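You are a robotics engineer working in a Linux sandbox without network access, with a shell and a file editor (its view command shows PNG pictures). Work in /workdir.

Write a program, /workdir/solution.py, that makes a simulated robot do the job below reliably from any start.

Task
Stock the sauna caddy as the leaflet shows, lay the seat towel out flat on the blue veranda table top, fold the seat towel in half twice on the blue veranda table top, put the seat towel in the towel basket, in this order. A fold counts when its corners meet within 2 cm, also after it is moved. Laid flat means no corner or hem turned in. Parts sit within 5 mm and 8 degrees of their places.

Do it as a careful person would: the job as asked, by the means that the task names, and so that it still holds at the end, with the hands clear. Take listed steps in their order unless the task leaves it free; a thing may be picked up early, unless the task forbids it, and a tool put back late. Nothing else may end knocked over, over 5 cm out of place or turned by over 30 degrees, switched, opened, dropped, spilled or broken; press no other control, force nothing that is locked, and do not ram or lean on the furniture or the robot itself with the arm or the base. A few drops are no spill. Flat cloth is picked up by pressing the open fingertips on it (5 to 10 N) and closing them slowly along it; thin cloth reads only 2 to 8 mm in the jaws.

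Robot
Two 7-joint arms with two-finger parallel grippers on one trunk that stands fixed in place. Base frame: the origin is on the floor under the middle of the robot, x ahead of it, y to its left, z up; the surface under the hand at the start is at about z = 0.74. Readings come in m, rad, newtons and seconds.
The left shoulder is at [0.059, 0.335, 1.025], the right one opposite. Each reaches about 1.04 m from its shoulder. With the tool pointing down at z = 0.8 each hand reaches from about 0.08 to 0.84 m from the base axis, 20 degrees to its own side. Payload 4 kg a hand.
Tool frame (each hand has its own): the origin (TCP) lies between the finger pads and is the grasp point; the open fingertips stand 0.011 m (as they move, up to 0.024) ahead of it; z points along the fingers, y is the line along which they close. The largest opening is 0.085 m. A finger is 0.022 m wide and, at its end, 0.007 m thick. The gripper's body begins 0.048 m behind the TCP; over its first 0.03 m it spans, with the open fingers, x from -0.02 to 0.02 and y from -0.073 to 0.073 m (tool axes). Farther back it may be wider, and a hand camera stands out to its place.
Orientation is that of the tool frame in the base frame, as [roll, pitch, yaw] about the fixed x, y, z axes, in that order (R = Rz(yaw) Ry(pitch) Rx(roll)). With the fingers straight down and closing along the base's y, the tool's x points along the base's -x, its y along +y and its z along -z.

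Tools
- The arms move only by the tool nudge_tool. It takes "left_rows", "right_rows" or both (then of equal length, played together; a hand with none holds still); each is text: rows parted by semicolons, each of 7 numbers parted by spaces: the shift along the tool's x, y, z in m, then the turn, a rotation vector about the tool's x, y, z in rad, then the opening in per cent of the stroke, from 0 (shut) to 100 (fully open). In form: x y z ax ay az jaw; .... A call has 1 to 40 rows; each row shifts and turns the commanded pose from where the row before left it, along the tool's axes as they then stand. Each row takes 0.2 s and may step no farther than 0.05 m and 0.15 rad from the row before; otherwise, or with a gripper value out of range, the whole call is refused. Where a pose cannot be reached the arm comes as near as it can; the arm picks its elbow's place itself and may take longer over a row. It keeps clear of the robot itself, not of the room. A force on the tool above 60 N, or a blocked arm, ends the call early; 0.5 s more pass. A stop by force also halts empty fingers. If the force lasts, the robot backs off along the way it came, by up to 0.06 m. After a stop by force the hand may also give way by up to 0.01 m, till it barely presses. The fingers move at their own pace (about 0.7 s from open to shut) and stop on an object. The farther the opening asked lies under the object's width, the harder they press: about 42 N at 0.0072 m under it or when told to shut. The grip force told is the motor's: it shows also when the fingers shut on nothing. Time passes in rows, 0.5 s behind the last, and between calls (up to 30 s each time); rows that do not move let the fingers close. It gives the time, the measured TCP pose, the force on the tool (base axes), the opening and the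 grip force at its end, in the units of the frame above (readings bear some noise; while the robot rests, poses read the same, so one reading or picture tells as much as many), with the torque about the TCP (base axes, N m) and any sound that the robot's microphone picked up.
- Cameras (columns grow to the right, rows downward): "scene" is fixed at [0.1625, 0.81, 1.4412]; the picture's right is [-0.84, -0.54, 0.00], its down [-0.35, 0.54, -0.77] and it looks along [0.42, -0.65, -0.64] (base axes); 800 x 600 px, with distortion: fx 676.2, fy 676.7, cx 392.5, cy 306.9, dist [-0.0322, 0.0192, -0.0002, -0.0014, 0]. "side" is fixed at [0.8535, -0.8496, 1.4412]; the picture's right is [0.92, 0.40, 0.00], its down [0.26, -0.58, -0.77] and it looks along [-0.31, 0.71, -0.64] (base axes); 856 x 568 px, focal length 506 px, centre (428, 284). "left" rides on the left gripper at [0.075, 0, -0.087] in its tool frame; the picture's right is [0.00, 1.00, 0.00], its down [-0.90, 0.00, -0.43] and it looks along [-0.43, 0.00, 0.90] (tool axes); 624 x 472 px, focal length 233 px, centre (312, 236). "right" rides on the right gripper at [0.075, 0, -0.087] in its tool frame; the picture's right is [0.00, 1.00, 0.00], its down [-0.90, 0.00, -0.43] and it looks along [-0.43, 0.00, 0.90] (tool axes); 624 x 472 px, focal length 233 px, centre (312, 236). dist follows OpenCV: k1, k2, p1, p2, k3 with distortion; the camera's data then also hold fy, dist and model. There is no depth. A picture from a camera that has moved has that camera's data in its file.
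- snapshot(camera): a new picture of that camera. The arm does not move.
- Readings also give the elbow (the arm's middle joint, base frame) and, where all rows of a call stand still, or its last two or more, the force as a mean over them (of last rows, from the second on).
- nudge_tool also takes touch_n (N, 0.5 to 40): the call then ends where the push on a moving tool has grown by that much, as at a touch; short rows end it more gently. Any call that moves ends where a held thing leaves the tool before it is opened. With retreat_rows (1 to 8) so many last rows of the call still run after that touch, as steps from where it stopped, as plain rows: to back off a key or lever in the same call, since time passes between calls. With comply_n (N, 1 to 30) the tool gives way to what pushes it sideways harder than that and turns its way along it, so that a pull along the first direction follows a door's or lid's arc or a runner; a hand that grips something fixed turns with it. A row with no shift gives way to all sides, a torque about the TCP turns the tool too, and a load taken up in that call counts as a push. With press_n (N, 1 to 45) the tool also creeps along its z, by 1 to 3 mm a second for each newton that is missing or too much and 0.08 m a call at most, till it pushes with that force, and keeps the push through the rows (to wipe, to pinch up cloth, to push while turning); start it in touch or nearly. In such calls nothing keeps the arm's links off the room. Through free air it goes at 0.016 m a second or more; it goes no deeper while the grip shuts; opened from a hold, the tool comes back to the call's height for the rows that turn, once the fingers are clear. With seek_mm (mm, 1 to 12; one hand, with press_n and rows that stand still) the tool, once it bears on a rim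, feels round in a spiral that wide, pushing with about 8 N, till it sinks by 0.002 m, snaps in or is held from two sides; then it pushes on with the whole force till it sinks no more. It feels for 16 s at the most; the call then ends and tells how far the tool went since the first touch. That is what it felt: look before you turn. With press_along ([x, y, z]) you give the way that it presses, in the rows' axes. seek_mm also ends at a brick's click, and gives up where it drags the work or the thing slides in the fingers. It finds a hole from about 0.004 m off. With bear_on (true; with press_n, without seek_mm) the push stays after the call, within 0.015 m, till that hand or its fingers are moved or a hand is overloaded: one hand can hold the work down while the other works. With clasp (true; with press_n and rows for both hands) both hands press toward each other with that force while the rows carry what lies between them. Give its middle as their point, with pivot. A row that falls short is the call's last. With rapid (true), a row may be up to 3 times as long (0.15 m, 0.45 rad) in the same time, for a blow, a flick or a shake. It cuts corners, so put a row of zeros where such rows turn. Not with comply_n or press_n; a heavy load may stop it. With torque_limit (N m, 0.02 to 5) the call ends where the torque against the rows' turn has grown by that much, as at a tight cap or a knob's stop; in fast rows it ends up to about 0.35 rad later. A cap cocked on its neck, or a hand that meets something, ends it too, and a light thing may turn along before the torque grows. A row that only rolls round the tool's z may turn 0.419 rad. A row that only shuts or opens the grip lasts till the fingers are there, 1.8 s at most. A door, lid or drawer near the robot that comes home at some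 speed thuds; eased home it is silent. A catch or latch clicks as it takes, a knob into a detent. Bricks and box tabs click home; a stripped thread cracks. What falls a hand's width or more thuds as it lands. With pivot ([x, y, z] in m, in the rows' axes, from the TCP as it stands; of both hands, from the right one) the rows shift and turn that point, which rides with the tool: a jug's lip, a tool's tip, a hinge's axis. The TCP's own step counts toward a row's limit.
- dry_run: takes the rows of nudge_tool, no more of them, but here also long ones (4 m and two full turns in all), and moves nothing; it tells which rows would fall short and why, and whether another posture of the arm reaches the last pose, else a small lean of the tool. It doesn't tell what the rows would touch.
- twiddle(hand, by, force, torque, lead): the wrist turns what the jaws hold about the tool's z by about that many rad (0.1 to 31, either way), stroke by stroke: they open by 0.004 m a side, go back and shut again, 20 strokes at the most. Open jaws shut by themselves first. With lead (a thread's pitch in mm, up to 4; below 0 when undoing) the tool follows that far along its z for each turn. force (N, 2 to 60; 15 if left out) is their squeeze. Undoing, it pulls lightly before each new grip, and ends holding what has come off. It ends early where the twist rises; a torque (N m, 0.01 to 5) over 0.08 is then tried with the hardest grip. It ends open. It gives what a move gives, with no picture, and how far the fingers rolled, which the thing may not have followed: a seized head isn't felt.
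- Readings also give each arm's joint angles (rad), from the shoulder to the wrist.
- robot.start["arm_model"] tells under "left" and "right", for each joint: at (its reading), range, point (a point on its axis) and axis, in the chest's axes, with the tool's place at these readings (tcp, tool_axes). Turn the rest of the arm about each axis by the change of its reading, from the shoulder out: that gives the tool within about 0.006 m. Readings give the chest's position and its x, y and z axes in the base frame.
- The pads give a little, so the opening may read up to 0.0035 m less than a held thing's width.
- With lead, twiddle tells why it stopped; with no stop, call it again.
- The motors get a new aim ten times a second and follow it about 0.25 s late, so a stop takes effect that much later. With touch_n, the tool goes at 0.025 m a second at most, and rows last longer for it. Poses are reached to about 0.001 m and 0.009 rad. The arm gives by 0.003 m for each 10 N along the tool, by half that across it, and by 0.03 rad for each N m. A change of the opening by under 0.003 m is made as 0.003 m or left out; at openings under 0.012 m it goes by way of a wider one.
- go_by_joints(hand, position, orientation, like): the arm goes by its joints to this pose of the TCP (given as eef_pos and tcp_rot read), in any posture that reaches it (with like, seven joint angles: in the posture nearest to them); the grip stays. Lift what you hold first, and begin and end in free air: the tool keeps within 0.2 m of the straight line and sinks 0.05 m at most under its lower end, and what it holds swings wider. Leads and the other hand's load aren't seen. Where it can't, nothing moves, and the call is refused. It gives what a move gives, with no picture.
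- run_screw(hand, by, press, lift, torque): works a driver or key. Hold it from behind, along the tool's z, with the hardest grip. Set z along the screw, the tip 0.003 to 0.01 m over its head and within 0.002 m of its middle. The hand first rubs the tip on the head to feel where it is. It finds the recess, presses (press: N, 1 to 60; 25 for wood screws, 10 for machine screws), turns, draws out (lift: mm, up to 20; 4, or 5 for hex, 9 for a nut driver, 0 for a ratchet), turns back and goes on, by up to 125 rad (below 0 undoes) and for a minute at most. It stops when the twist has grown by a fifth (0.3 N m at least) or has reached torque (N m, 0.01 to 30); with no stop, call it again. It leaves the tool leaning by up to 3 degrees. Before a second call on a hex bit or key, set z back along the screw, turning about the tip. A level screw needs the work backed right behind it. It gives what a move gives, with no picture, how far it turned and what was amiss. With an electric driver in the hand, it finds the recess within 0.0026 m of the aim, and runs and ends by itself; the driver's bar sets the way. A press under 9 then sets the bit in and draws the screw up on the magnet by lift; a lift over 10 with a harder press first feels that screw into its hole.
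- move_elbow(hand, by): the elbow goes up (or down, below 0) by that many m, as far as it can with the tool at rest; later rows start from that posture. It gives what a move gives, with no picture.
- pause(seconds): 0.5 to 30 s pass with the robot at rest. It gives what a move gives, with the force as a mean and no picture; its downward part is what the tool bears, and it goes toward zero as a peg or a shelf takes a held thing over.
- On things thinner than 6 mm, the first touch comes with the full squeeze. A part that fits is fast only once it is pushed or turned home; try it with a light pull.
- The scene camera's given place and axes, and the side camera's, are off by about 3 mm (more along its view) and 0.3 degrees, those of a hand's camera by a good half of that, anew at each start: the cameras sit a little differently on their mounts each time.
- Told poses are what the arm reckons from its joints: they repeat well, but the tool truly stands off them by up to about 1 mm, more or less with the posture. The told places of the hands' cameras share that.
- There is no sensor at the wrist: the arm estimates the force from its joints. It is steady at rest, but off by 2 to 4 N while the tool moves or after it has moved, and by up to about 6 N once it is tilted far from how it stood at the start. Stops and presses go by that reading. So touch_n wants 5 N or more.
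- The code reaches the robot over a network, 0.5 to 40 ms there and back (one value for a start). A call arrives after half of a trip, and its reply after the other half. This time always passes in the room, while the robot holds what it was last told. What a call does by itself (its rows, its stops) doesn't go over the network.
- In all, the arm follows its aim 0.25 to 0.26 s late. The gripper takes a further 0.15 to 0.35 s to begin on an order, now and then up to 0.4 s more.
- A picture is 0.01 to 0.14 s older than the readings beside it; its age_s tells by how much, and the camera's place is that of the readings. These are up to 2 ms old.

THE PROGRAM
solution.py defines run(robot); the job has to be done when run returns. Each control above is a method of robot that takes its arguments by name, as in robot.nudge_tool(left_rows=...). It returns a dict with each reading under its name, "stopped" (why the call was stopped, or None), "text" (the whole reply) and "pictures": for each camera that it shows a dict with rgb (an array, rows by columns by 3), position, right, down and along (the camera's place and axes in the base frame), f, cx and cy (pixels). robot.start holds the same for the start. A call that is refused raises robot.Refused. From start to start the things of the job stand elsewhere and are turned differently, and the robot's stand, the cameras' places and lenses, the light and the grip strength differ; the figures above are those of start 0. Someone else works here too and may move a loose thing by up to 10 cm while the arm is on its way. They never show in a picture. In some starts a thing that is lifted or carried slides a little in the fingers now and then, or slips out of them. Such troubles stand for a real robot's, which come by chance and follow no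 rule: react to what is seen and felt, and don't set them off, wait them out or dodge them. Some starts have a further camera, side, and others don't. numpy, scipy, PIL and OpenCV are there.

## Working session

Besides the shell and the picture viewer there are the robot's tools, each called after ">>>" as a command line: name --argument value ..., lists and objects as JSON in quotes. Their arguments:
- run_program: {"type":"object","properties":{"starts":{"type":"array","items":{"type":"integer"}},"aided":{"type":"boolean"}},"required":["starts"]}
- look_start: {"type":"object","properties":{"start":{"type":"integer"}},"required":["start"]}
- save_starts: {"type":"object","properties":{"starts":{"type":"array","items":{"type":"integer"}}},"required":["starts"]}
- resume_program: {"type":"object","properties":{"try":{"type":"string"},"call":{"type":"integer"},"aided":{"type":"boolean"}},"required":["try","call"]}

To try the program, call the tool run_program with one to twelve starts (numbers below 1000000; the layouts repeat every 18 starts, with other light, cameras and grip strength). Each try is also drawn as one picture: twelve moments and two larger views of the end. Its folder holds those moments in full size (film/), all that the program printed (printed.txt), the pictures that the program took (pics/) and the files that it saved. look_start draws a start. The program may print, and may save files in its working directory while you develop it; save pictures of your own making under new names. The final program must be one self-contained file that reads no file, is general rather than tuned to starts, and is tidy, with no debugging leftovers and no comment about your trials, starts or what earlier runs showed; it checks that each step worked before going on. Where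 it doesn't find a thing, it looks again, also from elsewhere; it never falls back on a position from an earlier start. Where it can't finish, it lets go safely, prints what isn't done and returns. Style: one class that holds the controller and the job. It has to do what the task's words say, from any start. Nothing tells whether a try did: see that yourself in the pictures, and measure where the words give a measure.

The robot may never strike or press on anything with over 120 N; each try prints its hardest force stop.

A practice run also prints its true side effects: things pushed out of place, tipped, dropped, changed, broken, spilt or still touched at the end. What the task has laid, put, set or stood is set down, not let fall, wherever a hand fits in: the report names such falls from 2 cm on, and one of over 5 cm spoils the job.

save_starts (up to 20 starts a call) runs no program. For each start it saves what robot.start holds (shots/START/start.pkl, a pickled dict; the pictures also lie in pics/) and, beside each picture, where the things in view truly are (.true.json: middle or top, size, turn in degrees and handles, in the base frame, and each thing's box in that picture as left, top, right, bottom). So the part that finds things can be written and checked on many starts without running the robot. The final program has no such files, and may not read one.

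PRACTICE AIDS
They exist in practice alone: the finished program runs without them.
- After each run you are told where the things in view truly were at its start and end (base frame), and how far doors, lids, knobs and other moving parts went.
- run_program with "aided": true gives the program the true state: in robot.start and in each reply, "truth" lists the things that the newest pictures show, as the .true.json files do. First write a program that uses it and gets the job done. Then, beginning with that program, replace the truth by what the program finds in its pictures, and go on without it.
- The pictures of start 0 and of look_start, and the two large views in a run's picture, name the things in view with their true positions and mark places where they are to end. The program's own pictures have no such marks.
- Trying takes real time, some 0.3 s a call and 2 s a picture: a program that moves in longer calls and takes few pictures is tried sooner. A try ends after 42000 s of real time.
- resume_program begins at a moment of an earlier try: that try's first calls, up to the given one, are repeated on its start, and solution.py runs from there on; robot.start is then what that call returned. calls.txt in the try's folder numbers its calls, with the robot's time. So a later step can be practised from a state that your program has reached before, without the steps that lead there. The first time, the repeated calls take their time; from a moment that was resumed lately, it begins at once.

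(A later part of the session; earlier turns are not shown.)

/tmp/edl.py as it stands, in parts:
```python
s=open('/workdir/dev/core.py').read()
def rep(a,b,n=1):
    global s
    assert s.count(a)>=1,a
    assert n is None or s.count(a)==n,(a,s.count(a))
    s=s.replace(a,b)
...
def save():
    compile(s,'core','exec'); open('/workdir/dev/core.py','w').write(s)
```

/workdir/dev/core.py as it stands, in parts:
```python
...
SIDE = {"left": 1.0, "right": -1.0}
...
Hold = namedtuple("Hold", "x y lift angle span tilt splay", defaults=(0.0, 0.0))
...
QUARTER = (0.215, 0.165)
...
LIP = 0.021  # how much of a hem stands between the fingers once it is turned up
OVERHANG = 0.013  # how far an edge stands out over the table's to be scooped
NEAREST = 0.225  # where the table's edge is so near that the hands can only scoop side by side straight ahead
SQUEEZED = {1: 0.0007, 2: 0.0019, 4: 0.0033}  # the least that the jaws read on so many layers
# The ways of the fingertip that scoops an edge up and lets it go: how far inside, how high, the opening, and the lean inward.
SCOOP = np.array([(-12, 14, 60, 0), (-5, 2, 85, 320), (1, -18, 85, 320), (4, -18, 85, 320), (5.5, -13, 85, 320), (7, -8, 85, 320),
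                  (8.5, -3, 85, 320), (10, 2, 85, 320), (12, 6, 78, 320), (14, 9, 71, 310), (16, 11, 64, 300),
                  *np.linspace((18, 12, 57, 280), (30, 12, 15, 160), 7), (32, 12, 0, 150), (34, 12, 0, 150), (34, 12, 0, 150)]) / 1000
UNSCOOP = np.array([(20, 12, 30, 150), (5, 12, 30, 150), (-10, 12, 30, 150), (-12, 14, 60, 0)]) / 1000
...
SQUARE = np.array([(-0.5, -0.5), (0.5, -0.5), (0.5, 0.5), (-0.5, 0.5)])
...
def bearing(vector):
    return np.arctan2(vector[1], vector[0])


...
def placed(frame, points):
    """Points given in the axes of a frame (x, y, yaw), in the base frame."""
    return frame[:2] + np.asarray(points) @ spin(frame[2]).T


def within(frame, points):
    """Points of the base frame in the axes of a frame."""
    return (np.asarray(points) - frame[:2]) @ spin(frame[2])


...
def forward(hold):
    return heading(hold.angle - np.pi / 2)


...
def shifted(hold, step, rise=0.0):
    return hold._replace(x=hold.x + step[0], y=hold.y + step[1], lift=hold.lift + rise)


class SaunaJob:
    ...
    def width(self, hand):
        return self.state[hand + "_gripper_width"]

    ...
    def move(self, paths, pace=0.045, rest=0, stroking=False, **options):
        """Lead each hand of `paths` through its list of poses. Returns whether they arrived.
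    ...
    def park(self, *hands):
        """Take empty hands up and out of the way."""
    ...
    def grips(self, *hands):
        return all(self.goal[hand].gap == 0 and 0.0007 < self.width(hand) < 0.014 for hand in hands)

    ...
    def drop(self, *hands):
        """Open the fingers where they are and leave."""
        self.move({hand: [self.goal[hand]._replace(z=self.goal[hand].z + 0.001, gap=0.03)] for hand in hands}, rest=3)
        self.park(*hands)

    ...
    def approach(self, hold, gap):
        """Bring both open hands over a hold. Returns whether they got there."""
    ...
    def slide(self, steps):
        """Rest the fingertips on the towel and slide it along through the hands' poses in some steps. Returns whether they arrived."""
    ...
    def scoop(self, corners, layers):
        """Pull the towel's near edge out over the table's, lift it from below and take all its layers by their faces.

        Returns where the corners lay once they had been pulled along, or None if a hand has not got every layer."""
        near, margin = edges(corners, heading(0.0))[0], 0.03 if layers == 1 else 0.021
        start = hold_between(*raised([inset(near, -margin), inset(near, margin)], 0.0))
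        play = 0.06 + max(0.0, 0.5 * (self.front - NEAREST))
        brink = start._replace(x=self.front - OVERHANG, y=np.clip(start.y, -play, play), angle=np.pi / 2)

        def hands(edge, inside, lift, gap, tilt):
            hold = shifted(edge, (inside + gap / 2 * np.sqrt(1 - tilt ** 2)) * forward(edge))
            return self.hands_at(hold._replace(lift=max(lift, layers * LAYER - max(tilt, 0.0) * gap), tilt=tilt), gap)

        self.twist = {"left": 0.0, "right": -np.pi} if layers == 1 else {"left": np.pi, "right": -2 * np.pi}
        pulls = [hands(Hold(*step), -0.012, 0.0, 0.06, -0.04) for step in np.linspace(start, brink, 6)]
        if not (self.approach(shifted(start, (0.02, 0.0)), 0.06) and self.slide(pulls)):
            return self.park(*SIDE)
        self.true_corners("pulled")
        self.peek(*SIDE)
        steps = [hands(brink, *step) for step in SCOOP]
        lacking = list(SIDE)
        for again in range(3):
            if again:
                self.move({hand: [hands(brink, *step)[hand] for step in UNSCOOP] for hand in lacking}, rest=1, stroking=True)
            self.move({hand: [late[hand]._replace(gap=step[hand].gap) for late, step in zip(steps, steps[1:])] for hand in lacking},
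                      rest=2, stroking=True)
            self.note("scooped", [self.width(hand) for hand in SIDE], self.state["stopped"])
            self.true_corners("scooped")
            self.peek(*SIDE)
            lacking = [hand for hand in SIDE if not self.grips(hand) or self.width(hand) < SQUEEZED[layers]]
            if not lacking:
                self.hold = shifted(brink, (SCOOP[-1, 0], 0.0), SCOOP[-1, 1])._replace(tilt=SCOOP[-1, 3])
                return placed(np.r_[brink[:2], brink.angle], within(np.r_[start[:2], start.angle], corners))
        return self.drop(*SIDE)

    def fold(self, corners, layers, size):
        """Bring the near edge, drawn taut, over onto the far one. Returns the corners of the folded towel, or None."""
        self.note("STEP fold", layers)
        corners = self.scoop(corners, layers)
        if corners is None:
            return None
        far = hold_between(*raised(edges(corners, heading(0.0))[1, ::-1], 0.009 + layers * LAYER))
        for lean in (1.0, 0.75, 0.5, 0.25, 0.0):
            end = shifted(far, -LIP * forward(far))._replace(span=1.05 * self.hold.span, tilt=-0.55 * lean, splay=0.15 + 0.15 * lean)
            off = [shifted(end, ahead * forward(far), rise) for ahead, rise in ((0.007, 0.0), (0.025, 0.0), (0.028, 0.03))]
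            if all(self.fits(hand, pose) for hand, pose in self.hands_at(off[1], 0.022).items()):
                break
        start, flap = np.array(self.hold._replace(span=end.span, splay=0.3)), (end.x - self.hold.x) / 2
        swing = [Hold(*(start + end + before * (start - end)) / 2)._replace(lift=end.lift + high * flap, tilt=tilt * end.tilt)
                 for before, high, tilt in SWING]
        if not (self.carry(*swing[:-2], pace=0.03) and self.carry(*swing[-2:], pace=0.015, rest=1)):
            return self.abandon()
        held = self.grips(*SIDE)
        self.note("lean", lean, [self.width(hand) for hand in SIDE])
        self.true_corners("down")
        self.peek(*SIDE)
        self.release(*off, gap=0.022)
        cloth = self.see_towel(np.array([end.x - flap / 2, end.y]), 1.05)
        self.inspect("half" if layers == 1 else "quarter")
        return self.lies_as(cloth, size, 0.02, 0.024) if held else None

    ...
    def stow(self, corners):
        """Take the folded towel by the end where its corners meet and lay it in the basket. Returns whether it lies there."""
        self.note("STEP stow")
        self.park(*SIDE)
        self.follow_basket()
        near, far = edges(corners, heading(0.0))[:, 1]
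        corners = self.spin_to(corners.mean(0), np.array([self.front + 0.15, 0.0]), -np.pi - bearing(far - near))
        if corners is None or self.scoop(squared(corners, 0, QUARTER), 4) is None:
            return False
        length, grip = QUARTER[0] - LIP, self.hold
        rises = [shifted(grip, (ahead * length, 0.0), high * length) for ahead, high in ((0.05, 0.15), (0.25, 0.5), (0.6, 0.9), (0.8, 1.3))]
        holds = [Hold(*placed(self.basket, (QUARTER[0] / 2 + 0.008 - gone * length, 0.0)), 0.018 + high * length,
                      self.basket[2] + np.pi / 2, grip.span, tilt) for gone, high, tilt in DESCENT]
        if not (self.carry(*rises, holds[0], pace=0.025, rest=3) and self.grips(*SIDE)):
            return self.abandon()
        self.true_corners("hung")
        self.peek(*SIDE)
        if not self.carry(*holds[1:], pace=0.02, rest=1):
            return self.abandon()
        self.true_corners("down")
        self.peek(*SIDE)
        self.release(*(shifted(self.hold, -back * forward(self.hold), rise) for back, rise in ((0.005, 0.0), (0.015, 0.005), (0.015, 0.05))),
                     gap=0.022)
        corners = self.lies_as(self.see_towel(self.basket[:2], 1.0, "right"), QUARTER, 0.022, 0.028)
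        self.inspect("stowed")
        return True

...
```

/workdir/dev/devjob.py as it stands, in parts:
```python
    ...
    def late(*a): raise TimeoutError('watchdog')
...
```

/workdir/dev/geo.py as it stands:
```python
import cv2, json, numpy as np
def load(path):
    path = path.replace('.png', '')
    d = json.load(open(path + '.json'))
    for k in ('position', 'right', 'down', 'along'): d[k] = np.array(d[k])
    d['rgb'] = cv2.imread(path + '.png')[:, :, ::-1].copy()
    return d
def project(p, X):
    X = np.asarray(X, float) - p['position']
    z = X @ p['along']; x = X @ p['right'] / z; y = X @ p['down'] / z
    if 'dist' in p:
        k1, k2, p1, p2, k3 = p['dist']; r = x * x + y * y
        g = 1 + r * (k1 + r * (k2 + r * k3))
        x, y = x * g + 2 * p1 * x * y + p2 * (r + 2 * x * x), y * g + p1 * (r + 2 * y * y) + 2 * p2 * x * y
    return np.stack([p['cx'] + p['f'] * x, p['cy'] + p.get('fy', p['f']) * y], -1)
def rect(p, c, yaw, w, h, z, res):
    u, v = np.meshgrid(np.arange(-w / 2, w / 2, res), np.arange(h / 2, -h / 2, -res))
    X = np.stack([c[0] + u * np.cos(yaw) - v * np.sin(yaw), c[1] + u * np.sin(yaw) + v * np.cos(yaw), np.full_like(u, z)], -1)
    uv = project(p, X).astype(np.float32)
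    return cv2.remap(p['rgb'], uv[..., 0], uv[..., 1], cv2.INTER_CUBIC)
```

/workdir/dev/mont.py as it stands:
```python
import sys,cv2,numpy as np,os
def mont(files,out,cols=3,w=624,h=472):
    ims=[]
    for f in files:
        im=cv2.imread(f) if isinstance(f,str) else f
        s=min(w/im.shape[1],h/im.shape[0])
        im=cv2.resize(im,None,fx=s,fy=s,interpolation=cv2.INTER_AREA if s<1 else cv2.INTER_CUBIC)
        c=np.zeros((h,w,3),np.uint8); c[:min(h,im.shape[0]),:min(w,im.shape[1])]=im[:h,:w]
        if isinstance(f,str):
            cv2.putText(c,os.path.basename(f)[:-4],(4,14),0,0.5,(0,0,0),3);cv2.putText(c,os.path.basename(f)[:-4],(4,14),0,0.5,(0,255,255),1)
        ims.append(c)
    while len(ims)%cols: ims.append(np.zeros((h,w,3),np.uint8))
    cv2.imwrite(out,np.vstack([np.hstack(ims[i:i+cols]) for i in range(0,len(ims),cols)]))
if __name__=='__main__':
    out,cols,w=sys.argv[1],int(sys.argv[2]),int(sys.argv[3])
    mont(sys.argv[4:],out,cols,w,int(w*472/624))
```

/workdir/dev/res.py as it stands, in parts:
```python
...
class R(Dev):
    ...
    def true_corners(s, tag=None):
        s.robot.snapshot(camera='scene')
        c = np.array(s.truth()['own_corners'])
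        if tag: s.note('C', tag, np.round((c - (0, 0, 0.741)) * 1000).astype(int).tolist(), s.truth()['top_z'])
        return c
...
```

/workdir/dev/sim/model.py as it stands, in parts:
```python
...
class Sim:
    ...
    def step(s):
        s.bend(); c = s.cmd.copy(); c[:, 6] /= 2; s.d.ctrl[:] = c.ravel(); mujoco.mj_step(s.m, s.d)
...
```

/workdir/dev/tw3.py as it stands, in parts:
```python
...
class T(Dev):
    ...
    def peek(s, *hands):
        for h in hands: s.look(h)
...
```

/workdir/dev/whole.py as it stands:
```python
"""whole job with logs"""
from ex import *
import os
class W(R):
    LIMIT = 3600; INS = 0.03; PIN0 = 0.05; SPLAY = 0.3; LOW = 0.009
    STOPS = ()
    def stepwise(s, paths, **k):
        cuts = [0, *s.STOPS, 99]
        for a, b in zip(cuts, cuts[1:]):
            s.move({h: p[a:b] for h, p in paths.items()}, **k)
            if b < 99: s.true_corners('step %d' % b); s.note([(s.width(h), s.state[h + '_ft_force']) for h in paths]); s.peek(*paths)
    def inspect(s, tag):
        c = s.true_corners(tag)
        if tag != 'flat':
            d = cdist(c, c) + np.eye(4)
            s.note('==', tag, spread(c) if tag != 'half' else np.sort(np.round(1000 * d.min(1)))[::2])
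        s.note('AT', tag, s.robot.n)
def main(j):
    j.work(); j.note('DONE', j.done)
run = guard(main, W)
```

```bash
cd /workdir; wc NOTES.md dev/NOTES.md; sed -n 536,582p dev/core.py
```

```text
   84  2692 14651 NOTES.md
   20   612  3249 dev/NOTES.md
  104  3304 17900 total
    strays = np.linalg.norm(spaced(corners, 0.002)[:, None] - points, axis=-1)
    return corners, max(strays.min(0).max(), strays.min(1).max())


def edges(corners, way):
    """A sheet's rear and front edge along a way, each from its right end to its left one."""
    pairs = np.split(corners[np.argsort(corners @ way)], 2)
    return np.array([pair[np.argsort(pair @ leftward(way))] for pair in pairs])


def inset(edge, distance):
    """The point of an edge at a distance from its start, or from its end if the distance is below 0."""
    return edge[int(distance < 0)] + distance * unit(edge[1] - edge[0])


def squared(corners, side, size):
    """A folded sheet's corners as its open side (0 right, 1 left) tells them; the creases stand too high to be measured."""
    near, far = edges(corners, heading(0.0))[:, side]
    return placed(np.r_[near, bearing(far - near)], (SQUARE + (0.5, 0.5 - side)) * size)


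def hold_between(left, right):
    """The hold whose fingertips are at two points, given as x, y and height over the table."""
    return Hold(*(left + right) / 2, np.pi / 2 + wrap(bearing(left - right) - np.pi / 2), np.linalg.norm(left - right))


def forward(hold):
    return heading(hold.angle - np.pi / 2)


def wrist(pose):
    return pose[:3] - 0.31 * tool_axes(pose)[:, 2]


def forearm(hand, pose):
    """Points along a forearm whose elbow is up."""
    arm = wrist(pose) - SHOULDER[hand]
    span = np.linalg.norm(arm)
    along = min((span ** 2 + UPPER_ARM ** 2 - FOREARM ** 2) / (2 * span), UPPER_ARM)
    elbow = along * unit(arm) + np.sqrt(UPPER_ARM ** 2 - along ** 2) * unit(np.cross(arm, np.cross(UP, arm)))
    return SHOULDER[hand] + np.linspace(elbow, arm, 20)


def shifted(hold, step, rise=0.0):
    return hold._replace(x=hold.x + step[0], y=hold.y + step[1], lift=hold.lift + rise)
```

```bash
cd /workdir; cat dev/rd.py; python3 dev/rd.py runs/125_start58 3 520 332 342 343 346 347 356
```

```text
"""reading runs"""
import sys, glob, pickle, os
sys.path.insert(0, '/workdir/dev')
from core import *
import geo
from mont import mont
np.set_printoptions(suppress=True, linewidth=200, precision=4)
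class _R: pass
def job(cls=SaunaJob):
    r = _R(); r.start = pickle.load(open('/workdir/shots/0/start.pkl', 'rb')); return cls(r)
class Run:
    def __init__(s, d, cls=SaunaJob):
        s.d = d if os.path.isdir(d) else glob.glob('/workdir/runs/' + d)[0]
        s.meta = pickle.load(open(s.d + '/views.pkl', 'rb'))
        s.files = [f for f in sorted(glob.glob(s.d + '/pics/*.png'), key=lambda f: int(os.path.basename(f).split('_')[0])) if not os.path.basename(f).startswith('000') and ('left' in f[-10:] or 'right' in f[-10:])]
        s.files = s.files[len(s.files) - len(s.meta):]
        s.j = job(cls)
    def view(s, i):
        m = s.meta[i]; s.j.mount[m['hand']] = m['mount']
        v = s.j.make_view(m['hand'], geo.load(s.files[i]), m['tool'], m['gap']); v['meta'] = m
        return v
    def bgr(s, i):
        im = cv2.imread(s.files[i]); cv2.putText(im, f'v{i}', (4, 460), 0, 0.8, (0, 255, 255), 2); return im
if __name__ == '__main__':
    r = Run(sys.argv[1]); cols = int(sys.argv[2]); w = int(sys.argv[3]); idx = []
    for a in sys.argv[4:]:
        idx += list(range(int(a.split(':')[0]), min(len(r.meta), int(a.split(':')[1])))) if ':' in a else [int(a)]
    mont([r.bgr(i) for i in idx], '/workdir/v/a.png', cols, w, int(w * 472 / 624))Traceback (most recent call last):
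  File "/workdir/dev/rd.py", line 28, in <module>
    mont([r.bgr(i) for i in idx], '/workdir/v/a.png', cols, w, int(w * 472 / 624))
          ~~~~~^^^
  File "/workdir/dev/rd.py", line 23, in bgr
    im = cv2.imread(s.files[i]); cv2.putText(im, f'v{i}', (4, 460), 0, 0.8, (0, 255, 255), 2); return im
                    ~~~~~~~^^^
IndexError: list index out of range
```

```bash
cd /workdir; python3 dev/rd.py runs/125_start58 3 520 17 18 19 20 21 25
```

```text
(no output)
```

View /workdir/v/a.png

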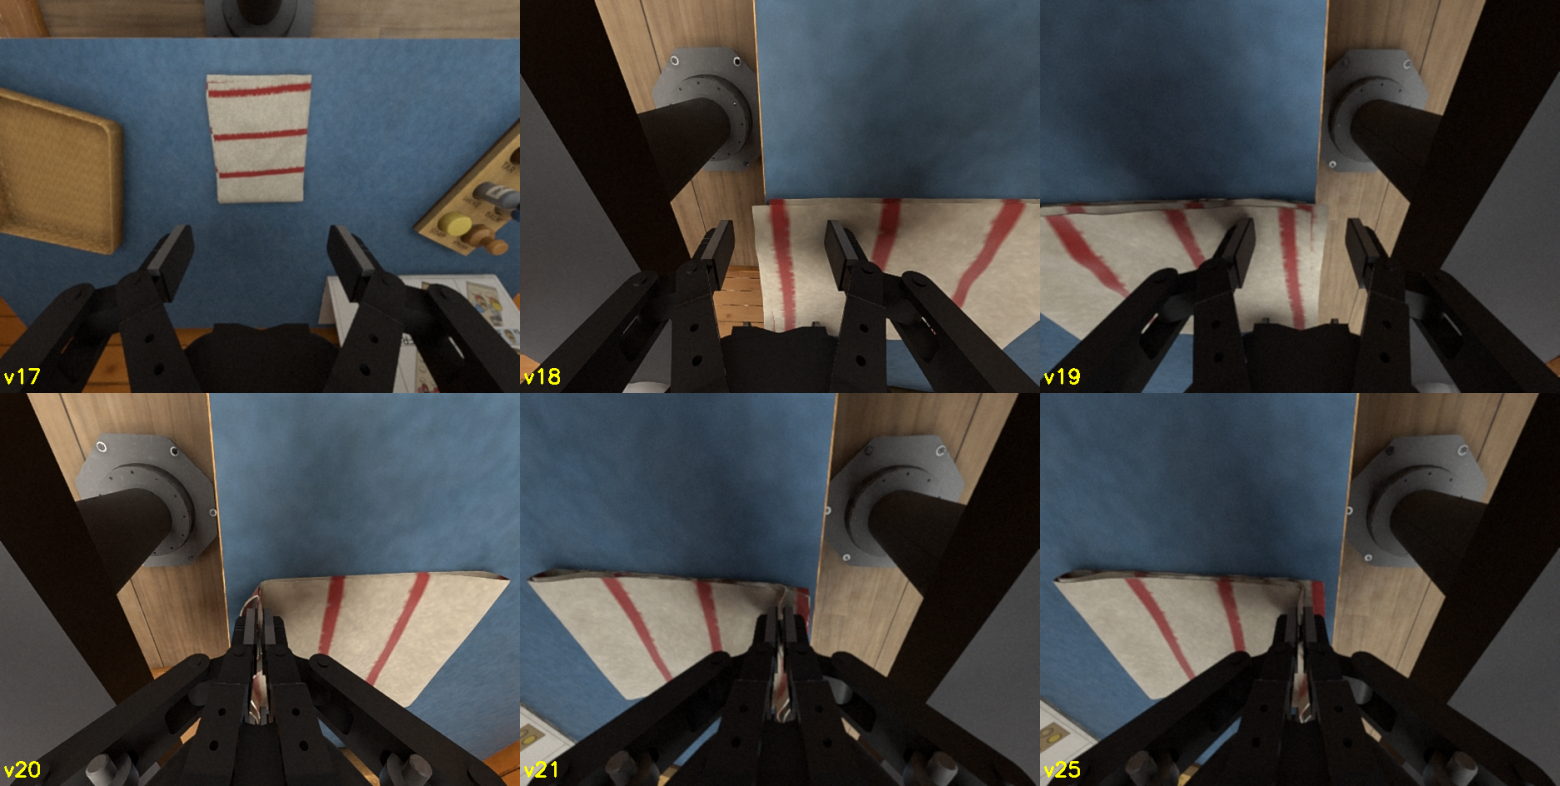

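```bash
cd /workdir/dev; cat edl.py; cat > /tmp/e.py <<'EOF'
from edl import *
rep('''OVERHANG = 0.013  # how far an edge stands out over the table's to be scooped
''', '''OVERHANG = 0.013  # how far an edge stands out over the table's to be scooped
STAGGER = 0.0035  # how much shorter each further layer may be
''')
a = s.index('        brink = start._replace(x=self.front - OVERHANG') if False else None
rep('''        brink = start._replace(x=self.front - OVERHANG, y=np.clip(start.y, -play, play), angle=np.pi / 2)
''', '''        corners = within(np.r_[start[:2], start.angle], corners)
''')
rep('''        pulls = [hands(Hold(*step), -0.012, 0.0, 0.06, -0.04) for step in np.linspace(start, brink, 6)]
        if not (self.approach(shifted(start, (0.02, 0.0)), 0.06) and self.slide(pulls)):
            return self.park(*SIDE)
        self.true_corners("pulled")
        self.peek(*SIDE)
        steps = [hands(brink, *step) for step in SCOOP]
        lacking = list(SIDE)
        for again in range(3):
            if again:
                self.move({hand: [hands(brink, *step)[hand] for step in UNSCOOP] for hand in lacking}, rest=1, stroking=True)
            self.move({hand: [late[hand]._replace(gap=step[hand].gap) for late, step in zip(steps, steps[1:])] for hand in lacking},
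                      rest=2, stroking=True)
''', '''        if not self.approach(shifted(start, (0.02, 0.0)), 0.06):
            return self.park(*SIDE)
        for spare in STAGGER * (layers + np.array([-1, 1, 2])):
            brink = start._replace(x=self.front - OVERHANG - spare, y=np.clip(start.y, -play, play), angle=np.pi / 2)
            if not self.slide([hands(Hold(*step), -0.012, 0.0, 0.06, -0.04) for step in np.linspace(start, brink, 6)]):
                break
            self.true_corners("pulled")
            self.peek(*SIDE)
            steps = [hands(brink, inside + spare * (inside > 0.002), lift * (1 + spare / 0.04) if lift < 0 else lift, *rest)
                     for inside, lift, *rest in SCOOP]
            self.move({hand: [late[hand]._replace(gap=step[hand].gap) for late, step in zip(steps, steps[1:])] for hand in SIDE},
                      rest=2, stroking=True)
''')
rep('''            lacking = [hand for hand in SIDE if not self.grips(hand) or self.width(hand) < SQUEEZED[layers]]
            if not lacking:
                self.hold = shifted(brink, (SCOOP[-1, 0], 0.0), SCOOP[-1, 1])._replace(tilt=SCOOP[-1, 3])
                return placed(np.r_[brink[:2], brink.angle], within(np.r_[start[:2], start.angle], corners))
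        return self.drop(*SIDE)
''', '''            if self.grips(*SIDE) and min(map(self.width, SIDE)) > SQUEEZED[layers]:
                self.hold = shifted(brink, (SCOOP[-1, 0] + spare, 0.0), SCOOP[-1, 1])._replace(tilt=SCOOP[-1, 3])
                self.lip = LIP + spare
                return placed(np.r_[brink[:2], brink.angle], corners)
            self.move({hand: [hands(brink, inside + spare * (inside > 0.01), *rest)[hand] for inside, *rest in UNSCOOP] for hand in SIDE},
                      rest=1, stroking=True)
            start = brink
        return self.park(*SIDE)
''')
rep('end = shifted(far, -LIP * forward(far))', 'end = shifted(far, -(self.lip + 0.005 * (layers - 1)) * forward(far))')
rep('length, grip = QUARTER[0] - LIP, self.hold', 'length, grip = QUARTER[0] - self.lip, self.hold')
save()
EOF
sed -i '/if False else None/d' /tmp/e.py; cp /tmp/e.py e_.py; python3 e_.py; sed -n 583,700p core.py
```

```text
s=open('/workdir/dev/core.py').read()
def rep(a,b,n=1):
    global s
    assert s.count(a)>=1,a
    assert n is None or s.count(a)==n,(a,s.count(a))
    s=s.replace(a,b)
def cut(a,b,new):
    global s
    i=s.index(a); j=s.index(b,i); s=s[:i]+new+s[j:]
def save():
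    compile(s,'core','exec'); open('/workdir/dev/core.py','w').write(s)

class SaunaJob:
    """The controller of both arms and the job that they do."""

    def __init__(self, robot):
        self.robot = robot
        self.state = robot.start
        self.mount = {hand: np.zeros(6) for hand in SIDE}
        self.goal = {hand: Pose(0, 0, 0, 0.0) for hand in SIDE}
        for hand in SIDE:
            self.resync(hand)
        self.caddy = None
        self.leaflet = None
        self.basket = None
        self.front = None
        self.site = None
        self.hold = None
        self.twist = {}
        self.last_lay = None
        self.stalled = 0
        self.balked = []
        self.loose = {}
        self.stocked = []
        self.done = 0

    # ---- arms ----

    def tool(self, hand):
        """The measured place and axes of a tool."""
        return (np.array(self.state[hand + "_eef_pos"]),
                Rotation.from_euler("xyz", self.state[hand + "_tcp_rot"]).as_matrix())

    def width(self, hand):
        return self.state[hand + "_gripper_width"]

    def resync(self, hand):
        """Take the measured pose as the hand's goal."""
        place, axes = self.tool(hand)
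        yaw, pitch, roll = Rotation.from_matrix(axes * [-1, 1, -1]).as_euler("ZYX")
        old = self.goal[hand]
        self.goal[hand] = Pose(*place, old.yaw + wrap(yaw - old.yaw), -pitch, roll, old.gap)

    def move(self, paths, pace=0.045, rest=0, stroking=False, **options):
        """Lead each hand of `paths` through its list of poses. Returns whether they arrived.

        Hands that are stroking go on when the robot stops them because cloth has slid off their fingers."""
        at = {hand: self.tool(hand) for hand in paths}
        rows = [{hand: Pose(*at[hand][0], *self.goal[hand][3:]) for hand in paths}]
        for leg in zip(*paths.values()):
            begin, change = rows[-1], {hand: np.subtract(end, rows[-1][hand]) for hand, end in zip(paths, leg)}
            count = int(np.ceil(max(max(np.linalg.norm(way[:3]) / pace, np.linalg.norm(way[3:6]) / 0.12, 1) for way in change.values())))
            rows += [{hand: Pose(*(begin[hand] + share * change[hand]))._replace(gap=end.gap) for hand, end in zip(paths, leg)}
                     for share in np.arange(1, count + 1) / count]
        self.goal.update(rows[-1])
        rows = rows[1:] + rows[-1:] * rest
        while rows:
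            texts = {hand + "_rows": row_text(at[hand], [row[hand] for row in rows[:40]]) for hand in paths}
            self.state = self.robot.nudge_tool(**texts, **options)
            slid = stroking and re.search(r"row (\d+).*left the tool", self.state["stopped"] or "")
            if slid:
                at, rows = {hand: self.tool(hand) for hand in paths}, rows[max(int(slid[1]) - 1, 1):]
            elif self.state["stopped"] or any(np.linalg.norm(self.tool(hand)[0] - pose[:3]) > 0.015 for hand, pose in rows[:40][-1].items()):
                break
            else:
                at, rows = {hand: (pose[:3], tool_axes(pose)) for hand, pose in rows[:40][-1].items()}, rows[40:]
        arrived = not (rows and self.state["stopped"])
        for hand in paths:
            (place, axes), goal = self.tool(hand), self.goal[hand]
            miss = np.linalg.norm(place - goal[:3])
            if self.state["stopped"] or miss > 0.01 or Rotation.from_matrix(axes.T @ tool_axes(goal)).magnitude() > 0.025:
                self.resync(hand)
            arrived = arrived and miss < 0.015
        return arrived

    def go(self, hand, *poses, **options):
        return self.move({hand: poses}, **options)

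    def rise(self, hand, z):
        if self.goal[hand].z < z:
            self.go(hand, self.goal[hand]._replace(z=z))

    def set_gap(self, hand, gap, rest=1):
        """Move only the fingers."""
        self.goal[hand] = self.goal[hand]._replace(gap=gap)
        row = f"0 0 0 0 0 0 {100 * np.clip(gap / STROKE, 0, 1):.1f}"
        self.state = self.robot.nudge_tool(**{hand + "_rows": "; ".join([row] * (1 + rest))})

    def wrist_yaw(self, hand, place, yaw):
        """The turn equal to yaw that the wrist can reach at a place, and how far it is from the wrist's ends."""
        azimuth = bearing(np.subtract(place[:2], SHOULDER[hand][:2]))
        wound = (SIDE[hand] * (yaw - azimuth) + 0.3) % (2 * np.pi) - 0.3
        return azimuth + SIDE[hand] * wound, min(wound - 0.12, 5.45 - wound)

    def spare_reach(self, hand, pose):
        """How far a pose lies inside what the arm's length and the wrist's bend allow."""
        arm = wrist(pose) - SHOULDER[hand]
        span = np.linalg.norm(arm)
        slant = np.arccos(np.clip((span ** 2 + FOREARM ** 2 - UPPER_ARM ** 2) / (2 * span * FOREARM), -1, 1))
        return min(0.728 - span, span - 0.245, 0.2 * (1.95 + slant - np.arccos(arm @ tool_axes(pose)[:, 2] / span)))

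    def park_pose(self, hand):
        return Pose(0.4, 0.3 * SIDE[hand], 1.12, 0.2 * SIDE[hand], gap=self.goal[hand].gap)

    def home(self, hand):
        """Go to the parking place in the usual posture."""
        pose = self.park_pose(hand)
        self.rise(hand, 1.05)
        try:
            self.state = self.robot.go_by_joints(hand=hand, position=list(pose[:3]), like=POSTURE,
                                                 orientation=Rotation.from_matrix(tool_axes(pose)).as_euler("xyz").tolist())
        except self.robot.Refused:
            self.go(hand, pose)
        else:
            self.goal[hand] = pose
            self.resync(hand)

    # ---- pictures ----
```

```bash
cd /workdir/dev; grep "C pulled\|C quarter\|C half\|C down" ../runs/124_start58/log.txt | cut -c1-150; cat > e_.py <<'EOF'
from edl import *
rep('''        self.hold = None
        self.twist''', '''        self.hold = None
        self.lip = LIP
        self.twist''')
rep('0.005 * (layers - 1)', '0.007 * (layers - 1)')
save()
EOF
python3 e_.py; cat all.txt | head -c 300; echo; cat all.txt | xargs -n 9 -P 2 python3 ft.py | cut -c1-200; echo 0 > count.txt
```

```text
[11 v0 t378 r38] C pulled [[261, 292, 0], [262, -132, -3], [595, -139, 0], [596, 286, 0]] 0.749
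[25 v6 t396 r138] C down [[579, 291, 22], [581, -148, 33], [604, -139, 0], [591, 283, 0]] 0.774
[36 v9 t413 r167] C half [[601, 284, 0], [599, -147, 3], [606, -140, 0], [590, 282, 0]] 0.759
[48 v10 t442 r238] C half [[737, -82, 0], [306, -77, 4], [311, -84, 0], [736, -72, 0]] 0.758
[56 v10 t463 r277] C pulled [[700, -75, 0], [265, -77, 4], [270, -83, 0], [698, -65, 0]] 0.759
[70 v16 t478 r376] C down [[700, -72, 0], [677, -78, 23], [675, -83, 15], [698, -63, 0]] 0.78
[80 v19 t496 r408] C quarter [[702, -76, 0], [703, -75, 2], [697, -78, 4], [702, -63, 0]] 0.759
113_start54 113_start55 113_start56 113_start57 113_start58 113_start59 093_start42 093_start43 113_start62 113_start63 093_start46 113_start65 093_start48 113_start67 113_start68 093_start51 093_start52

113_start63 0.331 [ 147  319   12 -489    0] [  25  136   12 -551   38] [  27  170   12 -550    4]
093_start46 0.271 [  99  207    6 -626   23] [  27  155   12 -521    9] [  27  173   12 -513    4]
113_start65 0.274 [ 117  230    7 -626   38] [  24  151   12 -341    2] [  27  173   12 -832    4]
093_start48 0.226 [ 100  186    9 -626   10] [  23  177   13 -489   11] [  20  173   12 -515    4]
113_start67 0.277 [ 117  231   10 -626   19] [  24  149   12 -522    5] [  27  173   12 -524    4]
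113_start68 0.274 [  99  207    4 -626   23] [  27  154   12 -515   20] [  27  173   12 -579    4]
093_start51 0.373 [ 166  370   12 -485   27] [  27  117   12 -386   -4] [  27  170   12 -771    4]
093_start52 0.226 [  96  181   10 -626   23] [  23  177   12 -341   -1] [  20  173   12 -530    4]
113_start54 0.373 [ 166  370   12 -485   23] [  27  116   12 -619   26] [  27  170   12 -793    2]
113_start55 0.322 [ 133  276   12 -571   26] [  25  122   12 -539   26] [  27  170   12 -846   -2]
113_start56 0.223 [  96  180    9 -626   27] [  22  178   12 -341    8] [  20  173   12 -670    4]
113_start57 0.274 [  99  207    4 -626   14] [  27  154   12 -515   40] [  27  173   12 -369    4]
113_start58 0.274 [ 113  225    9 -626   44] [  27  154   12 -515   30] [  27  173   12 -638    4]
113_start59 0.322 [ 141  300   12 -574   10] [  25  122   12 -539   19] [  27  170   12 -470    4]
093_start42 0.226 [  95  181    6 -626   25] [  23  177   13 -489   13] [  20  173   12 -598    4]
093_start43 0.226 [  99  179    9 -626   17] [  23  177   12 -575    4] [  20  173   12 -577    4]
113_start62 0.277 [ 117  236   12 -626   20] [  24  149   12 -341   -4] [  27  173   12 -706    4]
```

```bash
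cd /workdir/dev; cat > e_.py <<'EOF'
from edl import *
rep('0.007 * (layers - 1)', '0.002 * (layers - 1)')
rep('''    return placed(np.r_[near, bearing(far - near)], (SQUARE + (0.5, 0.5 - side)) * size)''',
    '''    return placed(np.r_[(near + far) / 2, bearing(far - near)], (SQUARE + (0.0, 0.5 - side)) * size)''')
rep('STAGGER = 0.0035', 'STAGGER = 0.0025')
rep('np.array([-1, 1, 2])', 'np.array([-1, 1, 3])')
save()
EOF
python3 e_.py; echo 0 > count.txt
```

```text
(no output)
```

>>> resume_program --try "113_start58" --call 213 --aided true

```text
start 58: the program ran to its end; ended at 587 s after 123 calls; force stops 0; side effects: none; picture: runs/126_start58/film.png
truly, at the start (base frame, m): sauna caddy middle [0.492, 0.472, 0.751], turned 64.0 degrees; brown scent bottle middle [0.674, 0.213, 0.785], turned 88.0 degrees; green scent bottle middle [0.622, 0.141, 0.785], turned -108.0 degrees; grey scent bottle middle [0.534, 0.16, 0.785], turned 113.0 degrees; foot balm pot middle [0.396, 0.123, 0.766], turned 169.0 degrees; round yellow soap middle [0.348, 0.047, 0.758], turned -174.0 degrees; round bath brush middle [0.362, 0.207, 0.773], turned -112.0 degrees; berry cordial can middle [0.523, 0.257, 0.786], turned -95.0 degrees; berry cordial can middle [0.642, 0.049, 0.786], turned -125.0 degrees; seat towel middle [0.446, -0.065, 0.759], its own corners [[0.456, 0.04, 0.741], [0.511, -0.108, 0.741], [0.392, -0.18, 0.742], [0.347, -0.013, 0.756]], 27% lying open; blue veranda table top top [0.62, 0.0, 0.74], turned -90.0 degrees; towel basket top [0.488, -0.379, 0.745], turned -107.0 degrees; towel basket middle [0.488, -0.379, 0.76], turned -107.0 degrees; sauna caddy leaflet middle [0.845, 0.383, 0.873], turned -89.0 degrees
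truly, at the end (base frame, m): sauna caddy middle [0.492, 0.472, 0.751], turned 64.0 degrees; brown scent bottle middle [0.438, 0.459, 0.793], turned 57.0 degrees; green scent bottle middle [0.467, 0.523, 0.793], turned -4.0 degrees; grey scent bottle middle [0.506, 0.426, 0.793], turned 113.0 degrees; foot balm pot middle [0.537, 0.488, 0.774], turned 168.0 degrees; round yellow soap middle [0.576, 0.392, 0.766], turned -174.0 degrees; round bath brush middle [0.606, 0.454, 0.781], turned -112.0 degrees; berry cordial can middle [0.369, 0.492, 0.794], turned -94.0 degrees; berry cordial can middle [0.399, 0.556, 0.794], turned 167.0 degrees; seat towel middle [0.486, -0.389, 0.753], its own corners [[0.375, -0.429, 0.749], [0.379, -0.428, 0.748], [0.377, -0.432, 0.746], [0.357, -0.417, 0.75]], 26% lying open; blue veranda table top top [0.62, 0.0, 0.74], turned -90.0 degrees; towel basket top [0.488, -0.379, 0.745], turned -107.0 degrees; towel basket middle [0.488, -0.379, 0.76], turned -107.0 degrees
```

```bash
cd /workdir; cut -c1-200 runs/126_start58/log.txt | tail -n +8 | grep -v "T round\|AT \|HOME"; python3 dev/rd.py runs/126_start58 3 520 20:30
```

```text
[3 v0 t362 r6] sheet [ 2. -4. -1.  2.] stray 6.1 area 1.004
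[3 v0 t362 r6] STEP fold 1
[8 v0 t374 r19] level left -0.0012
[9 v0 t376 r26] level right -0.0008
[11 v0 t378 r36] C pulled [[261, 293, 0], [261, -133, -3], [594, -139, 0], [596, 286, 0]] 0.749
[14 v2 t386 r73] scooped [0.0016, 0.0016] None
[15 v2 t386 r74] C scooped [[292, 281, 31], [290, -118, 37], [593, -139, 0], [595, 286, 0]] 0.778
[19 v4 t393 r123] lean 1.0 [0.0016, 0.0016]
[20 v4 t393 r124] C down [[578, 289, 20], [582, -145, 33], [602, -138, 0], [592, 283, 0]] 0.775
[31 v7 t411 r154] C half [[589, 289, 0], [601, -144, 4], [604, -139, 0], [592, 283, 0]] 0.757
[31 v7 t411 r154] == half [7. 7.]
[31 v7 t411 r154] sheet [ 9. -1.  4.  4.] stray 7.9 area 1.032
[31 v7 t411 r154] STEP turn 0.0
[36 v7 t422 r167] level left 0.0004
[37 v7 t423 r176] level right 0.0002
[42 v8 t439 r225] sheet [11.  0.  3.  3.] stray 5.7 area 1.034
[43 v8 t439 r226] C half [[282, 80, 0], [717, 79, 4], [713, 82, 0], [289, 82, 0]] 0.756
[43 v8 t439 r226] == half [6. 7.]
[43 v8 t439 r226] STEP fold 2
[48 v8 t457 r245] level left -0.0029
[49 v8 t459 r254] level right -0.0036
[51 v8 t461 r270] C pulled [[253, 80, -1], [690, 81, 4], [686, 84, 0], [261, 82, -1]] 0.754
[54 v10 t466 r302] scooped [0.0023, 0.0031] None
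[55 v10 t466 r303] C scooped [[289, 76, 43], [686, 74, 4], [683, 77, 0], [290, 79, 29]] 0.786
[59 v12 t473 r353] lean 1.0 [0.0023, 0.0031]
[60 v12 t473 r355] C down [[672, 86, 43], [685, 75, 5], [683, 77, 0], [668, 85, 31]] 0.795
[70 v15 t492 r388] C quarter [[711, 82, 0], [686, 76, 2], [683, 77, 0], [701, 71, 5]] 0.758
[70 v15 t492 r388] == quarter 28
[70 v15 t492 r388] sheet [14.  3. 11.  2.] stray 4.6 area 1.095
[70 v15 t492 r388] STEP stow
[73 v16 t496 r393] basket now [ 1. -1. -1.] 0.87
[76 v16 t502 r403] level right -0.0005
[81 v17 t516 r475] C moved [[311, -84, 0], [336, -77, 2], [339, -79, 0], [320, -73, 5]] 0.757
[81 v17 t516 r475] == moved 28
[81 v17 t516 r475] sheet [15.  3. 12.  5.] stray 4.9 area 1.105
[86 v17 t534 r494] level left -0.0066
[87 v17 t536 r506] level right -0.0054
[89 v17 t538 r523] C pulled [[247, -85, -6], [271, -78, 2], [273, -80, 1], [255, -74, 4]] 0.757
[92 v19 t543 r560] scooped [0.0029, 0.0023] None
[93 v19 t543 r561] C scooped [[278, -81, 4], [272, -77, 3], [272, -80, 1], [288, -71, 48]] 0.789
[98 v21 t548 r584] level left -0.0064
[99 v21 t550 r596] level right -0.005
[101 v21 t552 r612] C pulled [[268, -81, 3], [268, -76, 2], [269, -78, 0], [258, -75, 17]] 0.762
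[104 v23 t557 r650] scooped [0.0109, 0.0057] None
[105 v23 t557 r652] C scooped [[292, -82, 19], [292, -78, 15], [291, -81, 15], [290, -75, 44]] 0.785
[109 v25 t565 r713] C hung [[574, -488, 261], [575, -485, 257], [573, -487, 257], [579, -480, 285]] 1.026
[113 v27 t570 r758] C down [[390, -434, 26], [391, -431, 22], [390, -433, 22], [387, -427, 51]] 0.792
[122 v30 t586 r792] sheet [ 8. 10. -6. -9.] stray 9.5 area 1.027
[123 v30 t586 r793] C stowed [[375, -429, 8], [379, -428, 7], [377, -432, 5], [357, -417, 9]] 0.776
[123 v30 t586 r793] == stowed 25
[123 v30 t586 r793] STOWED True
```

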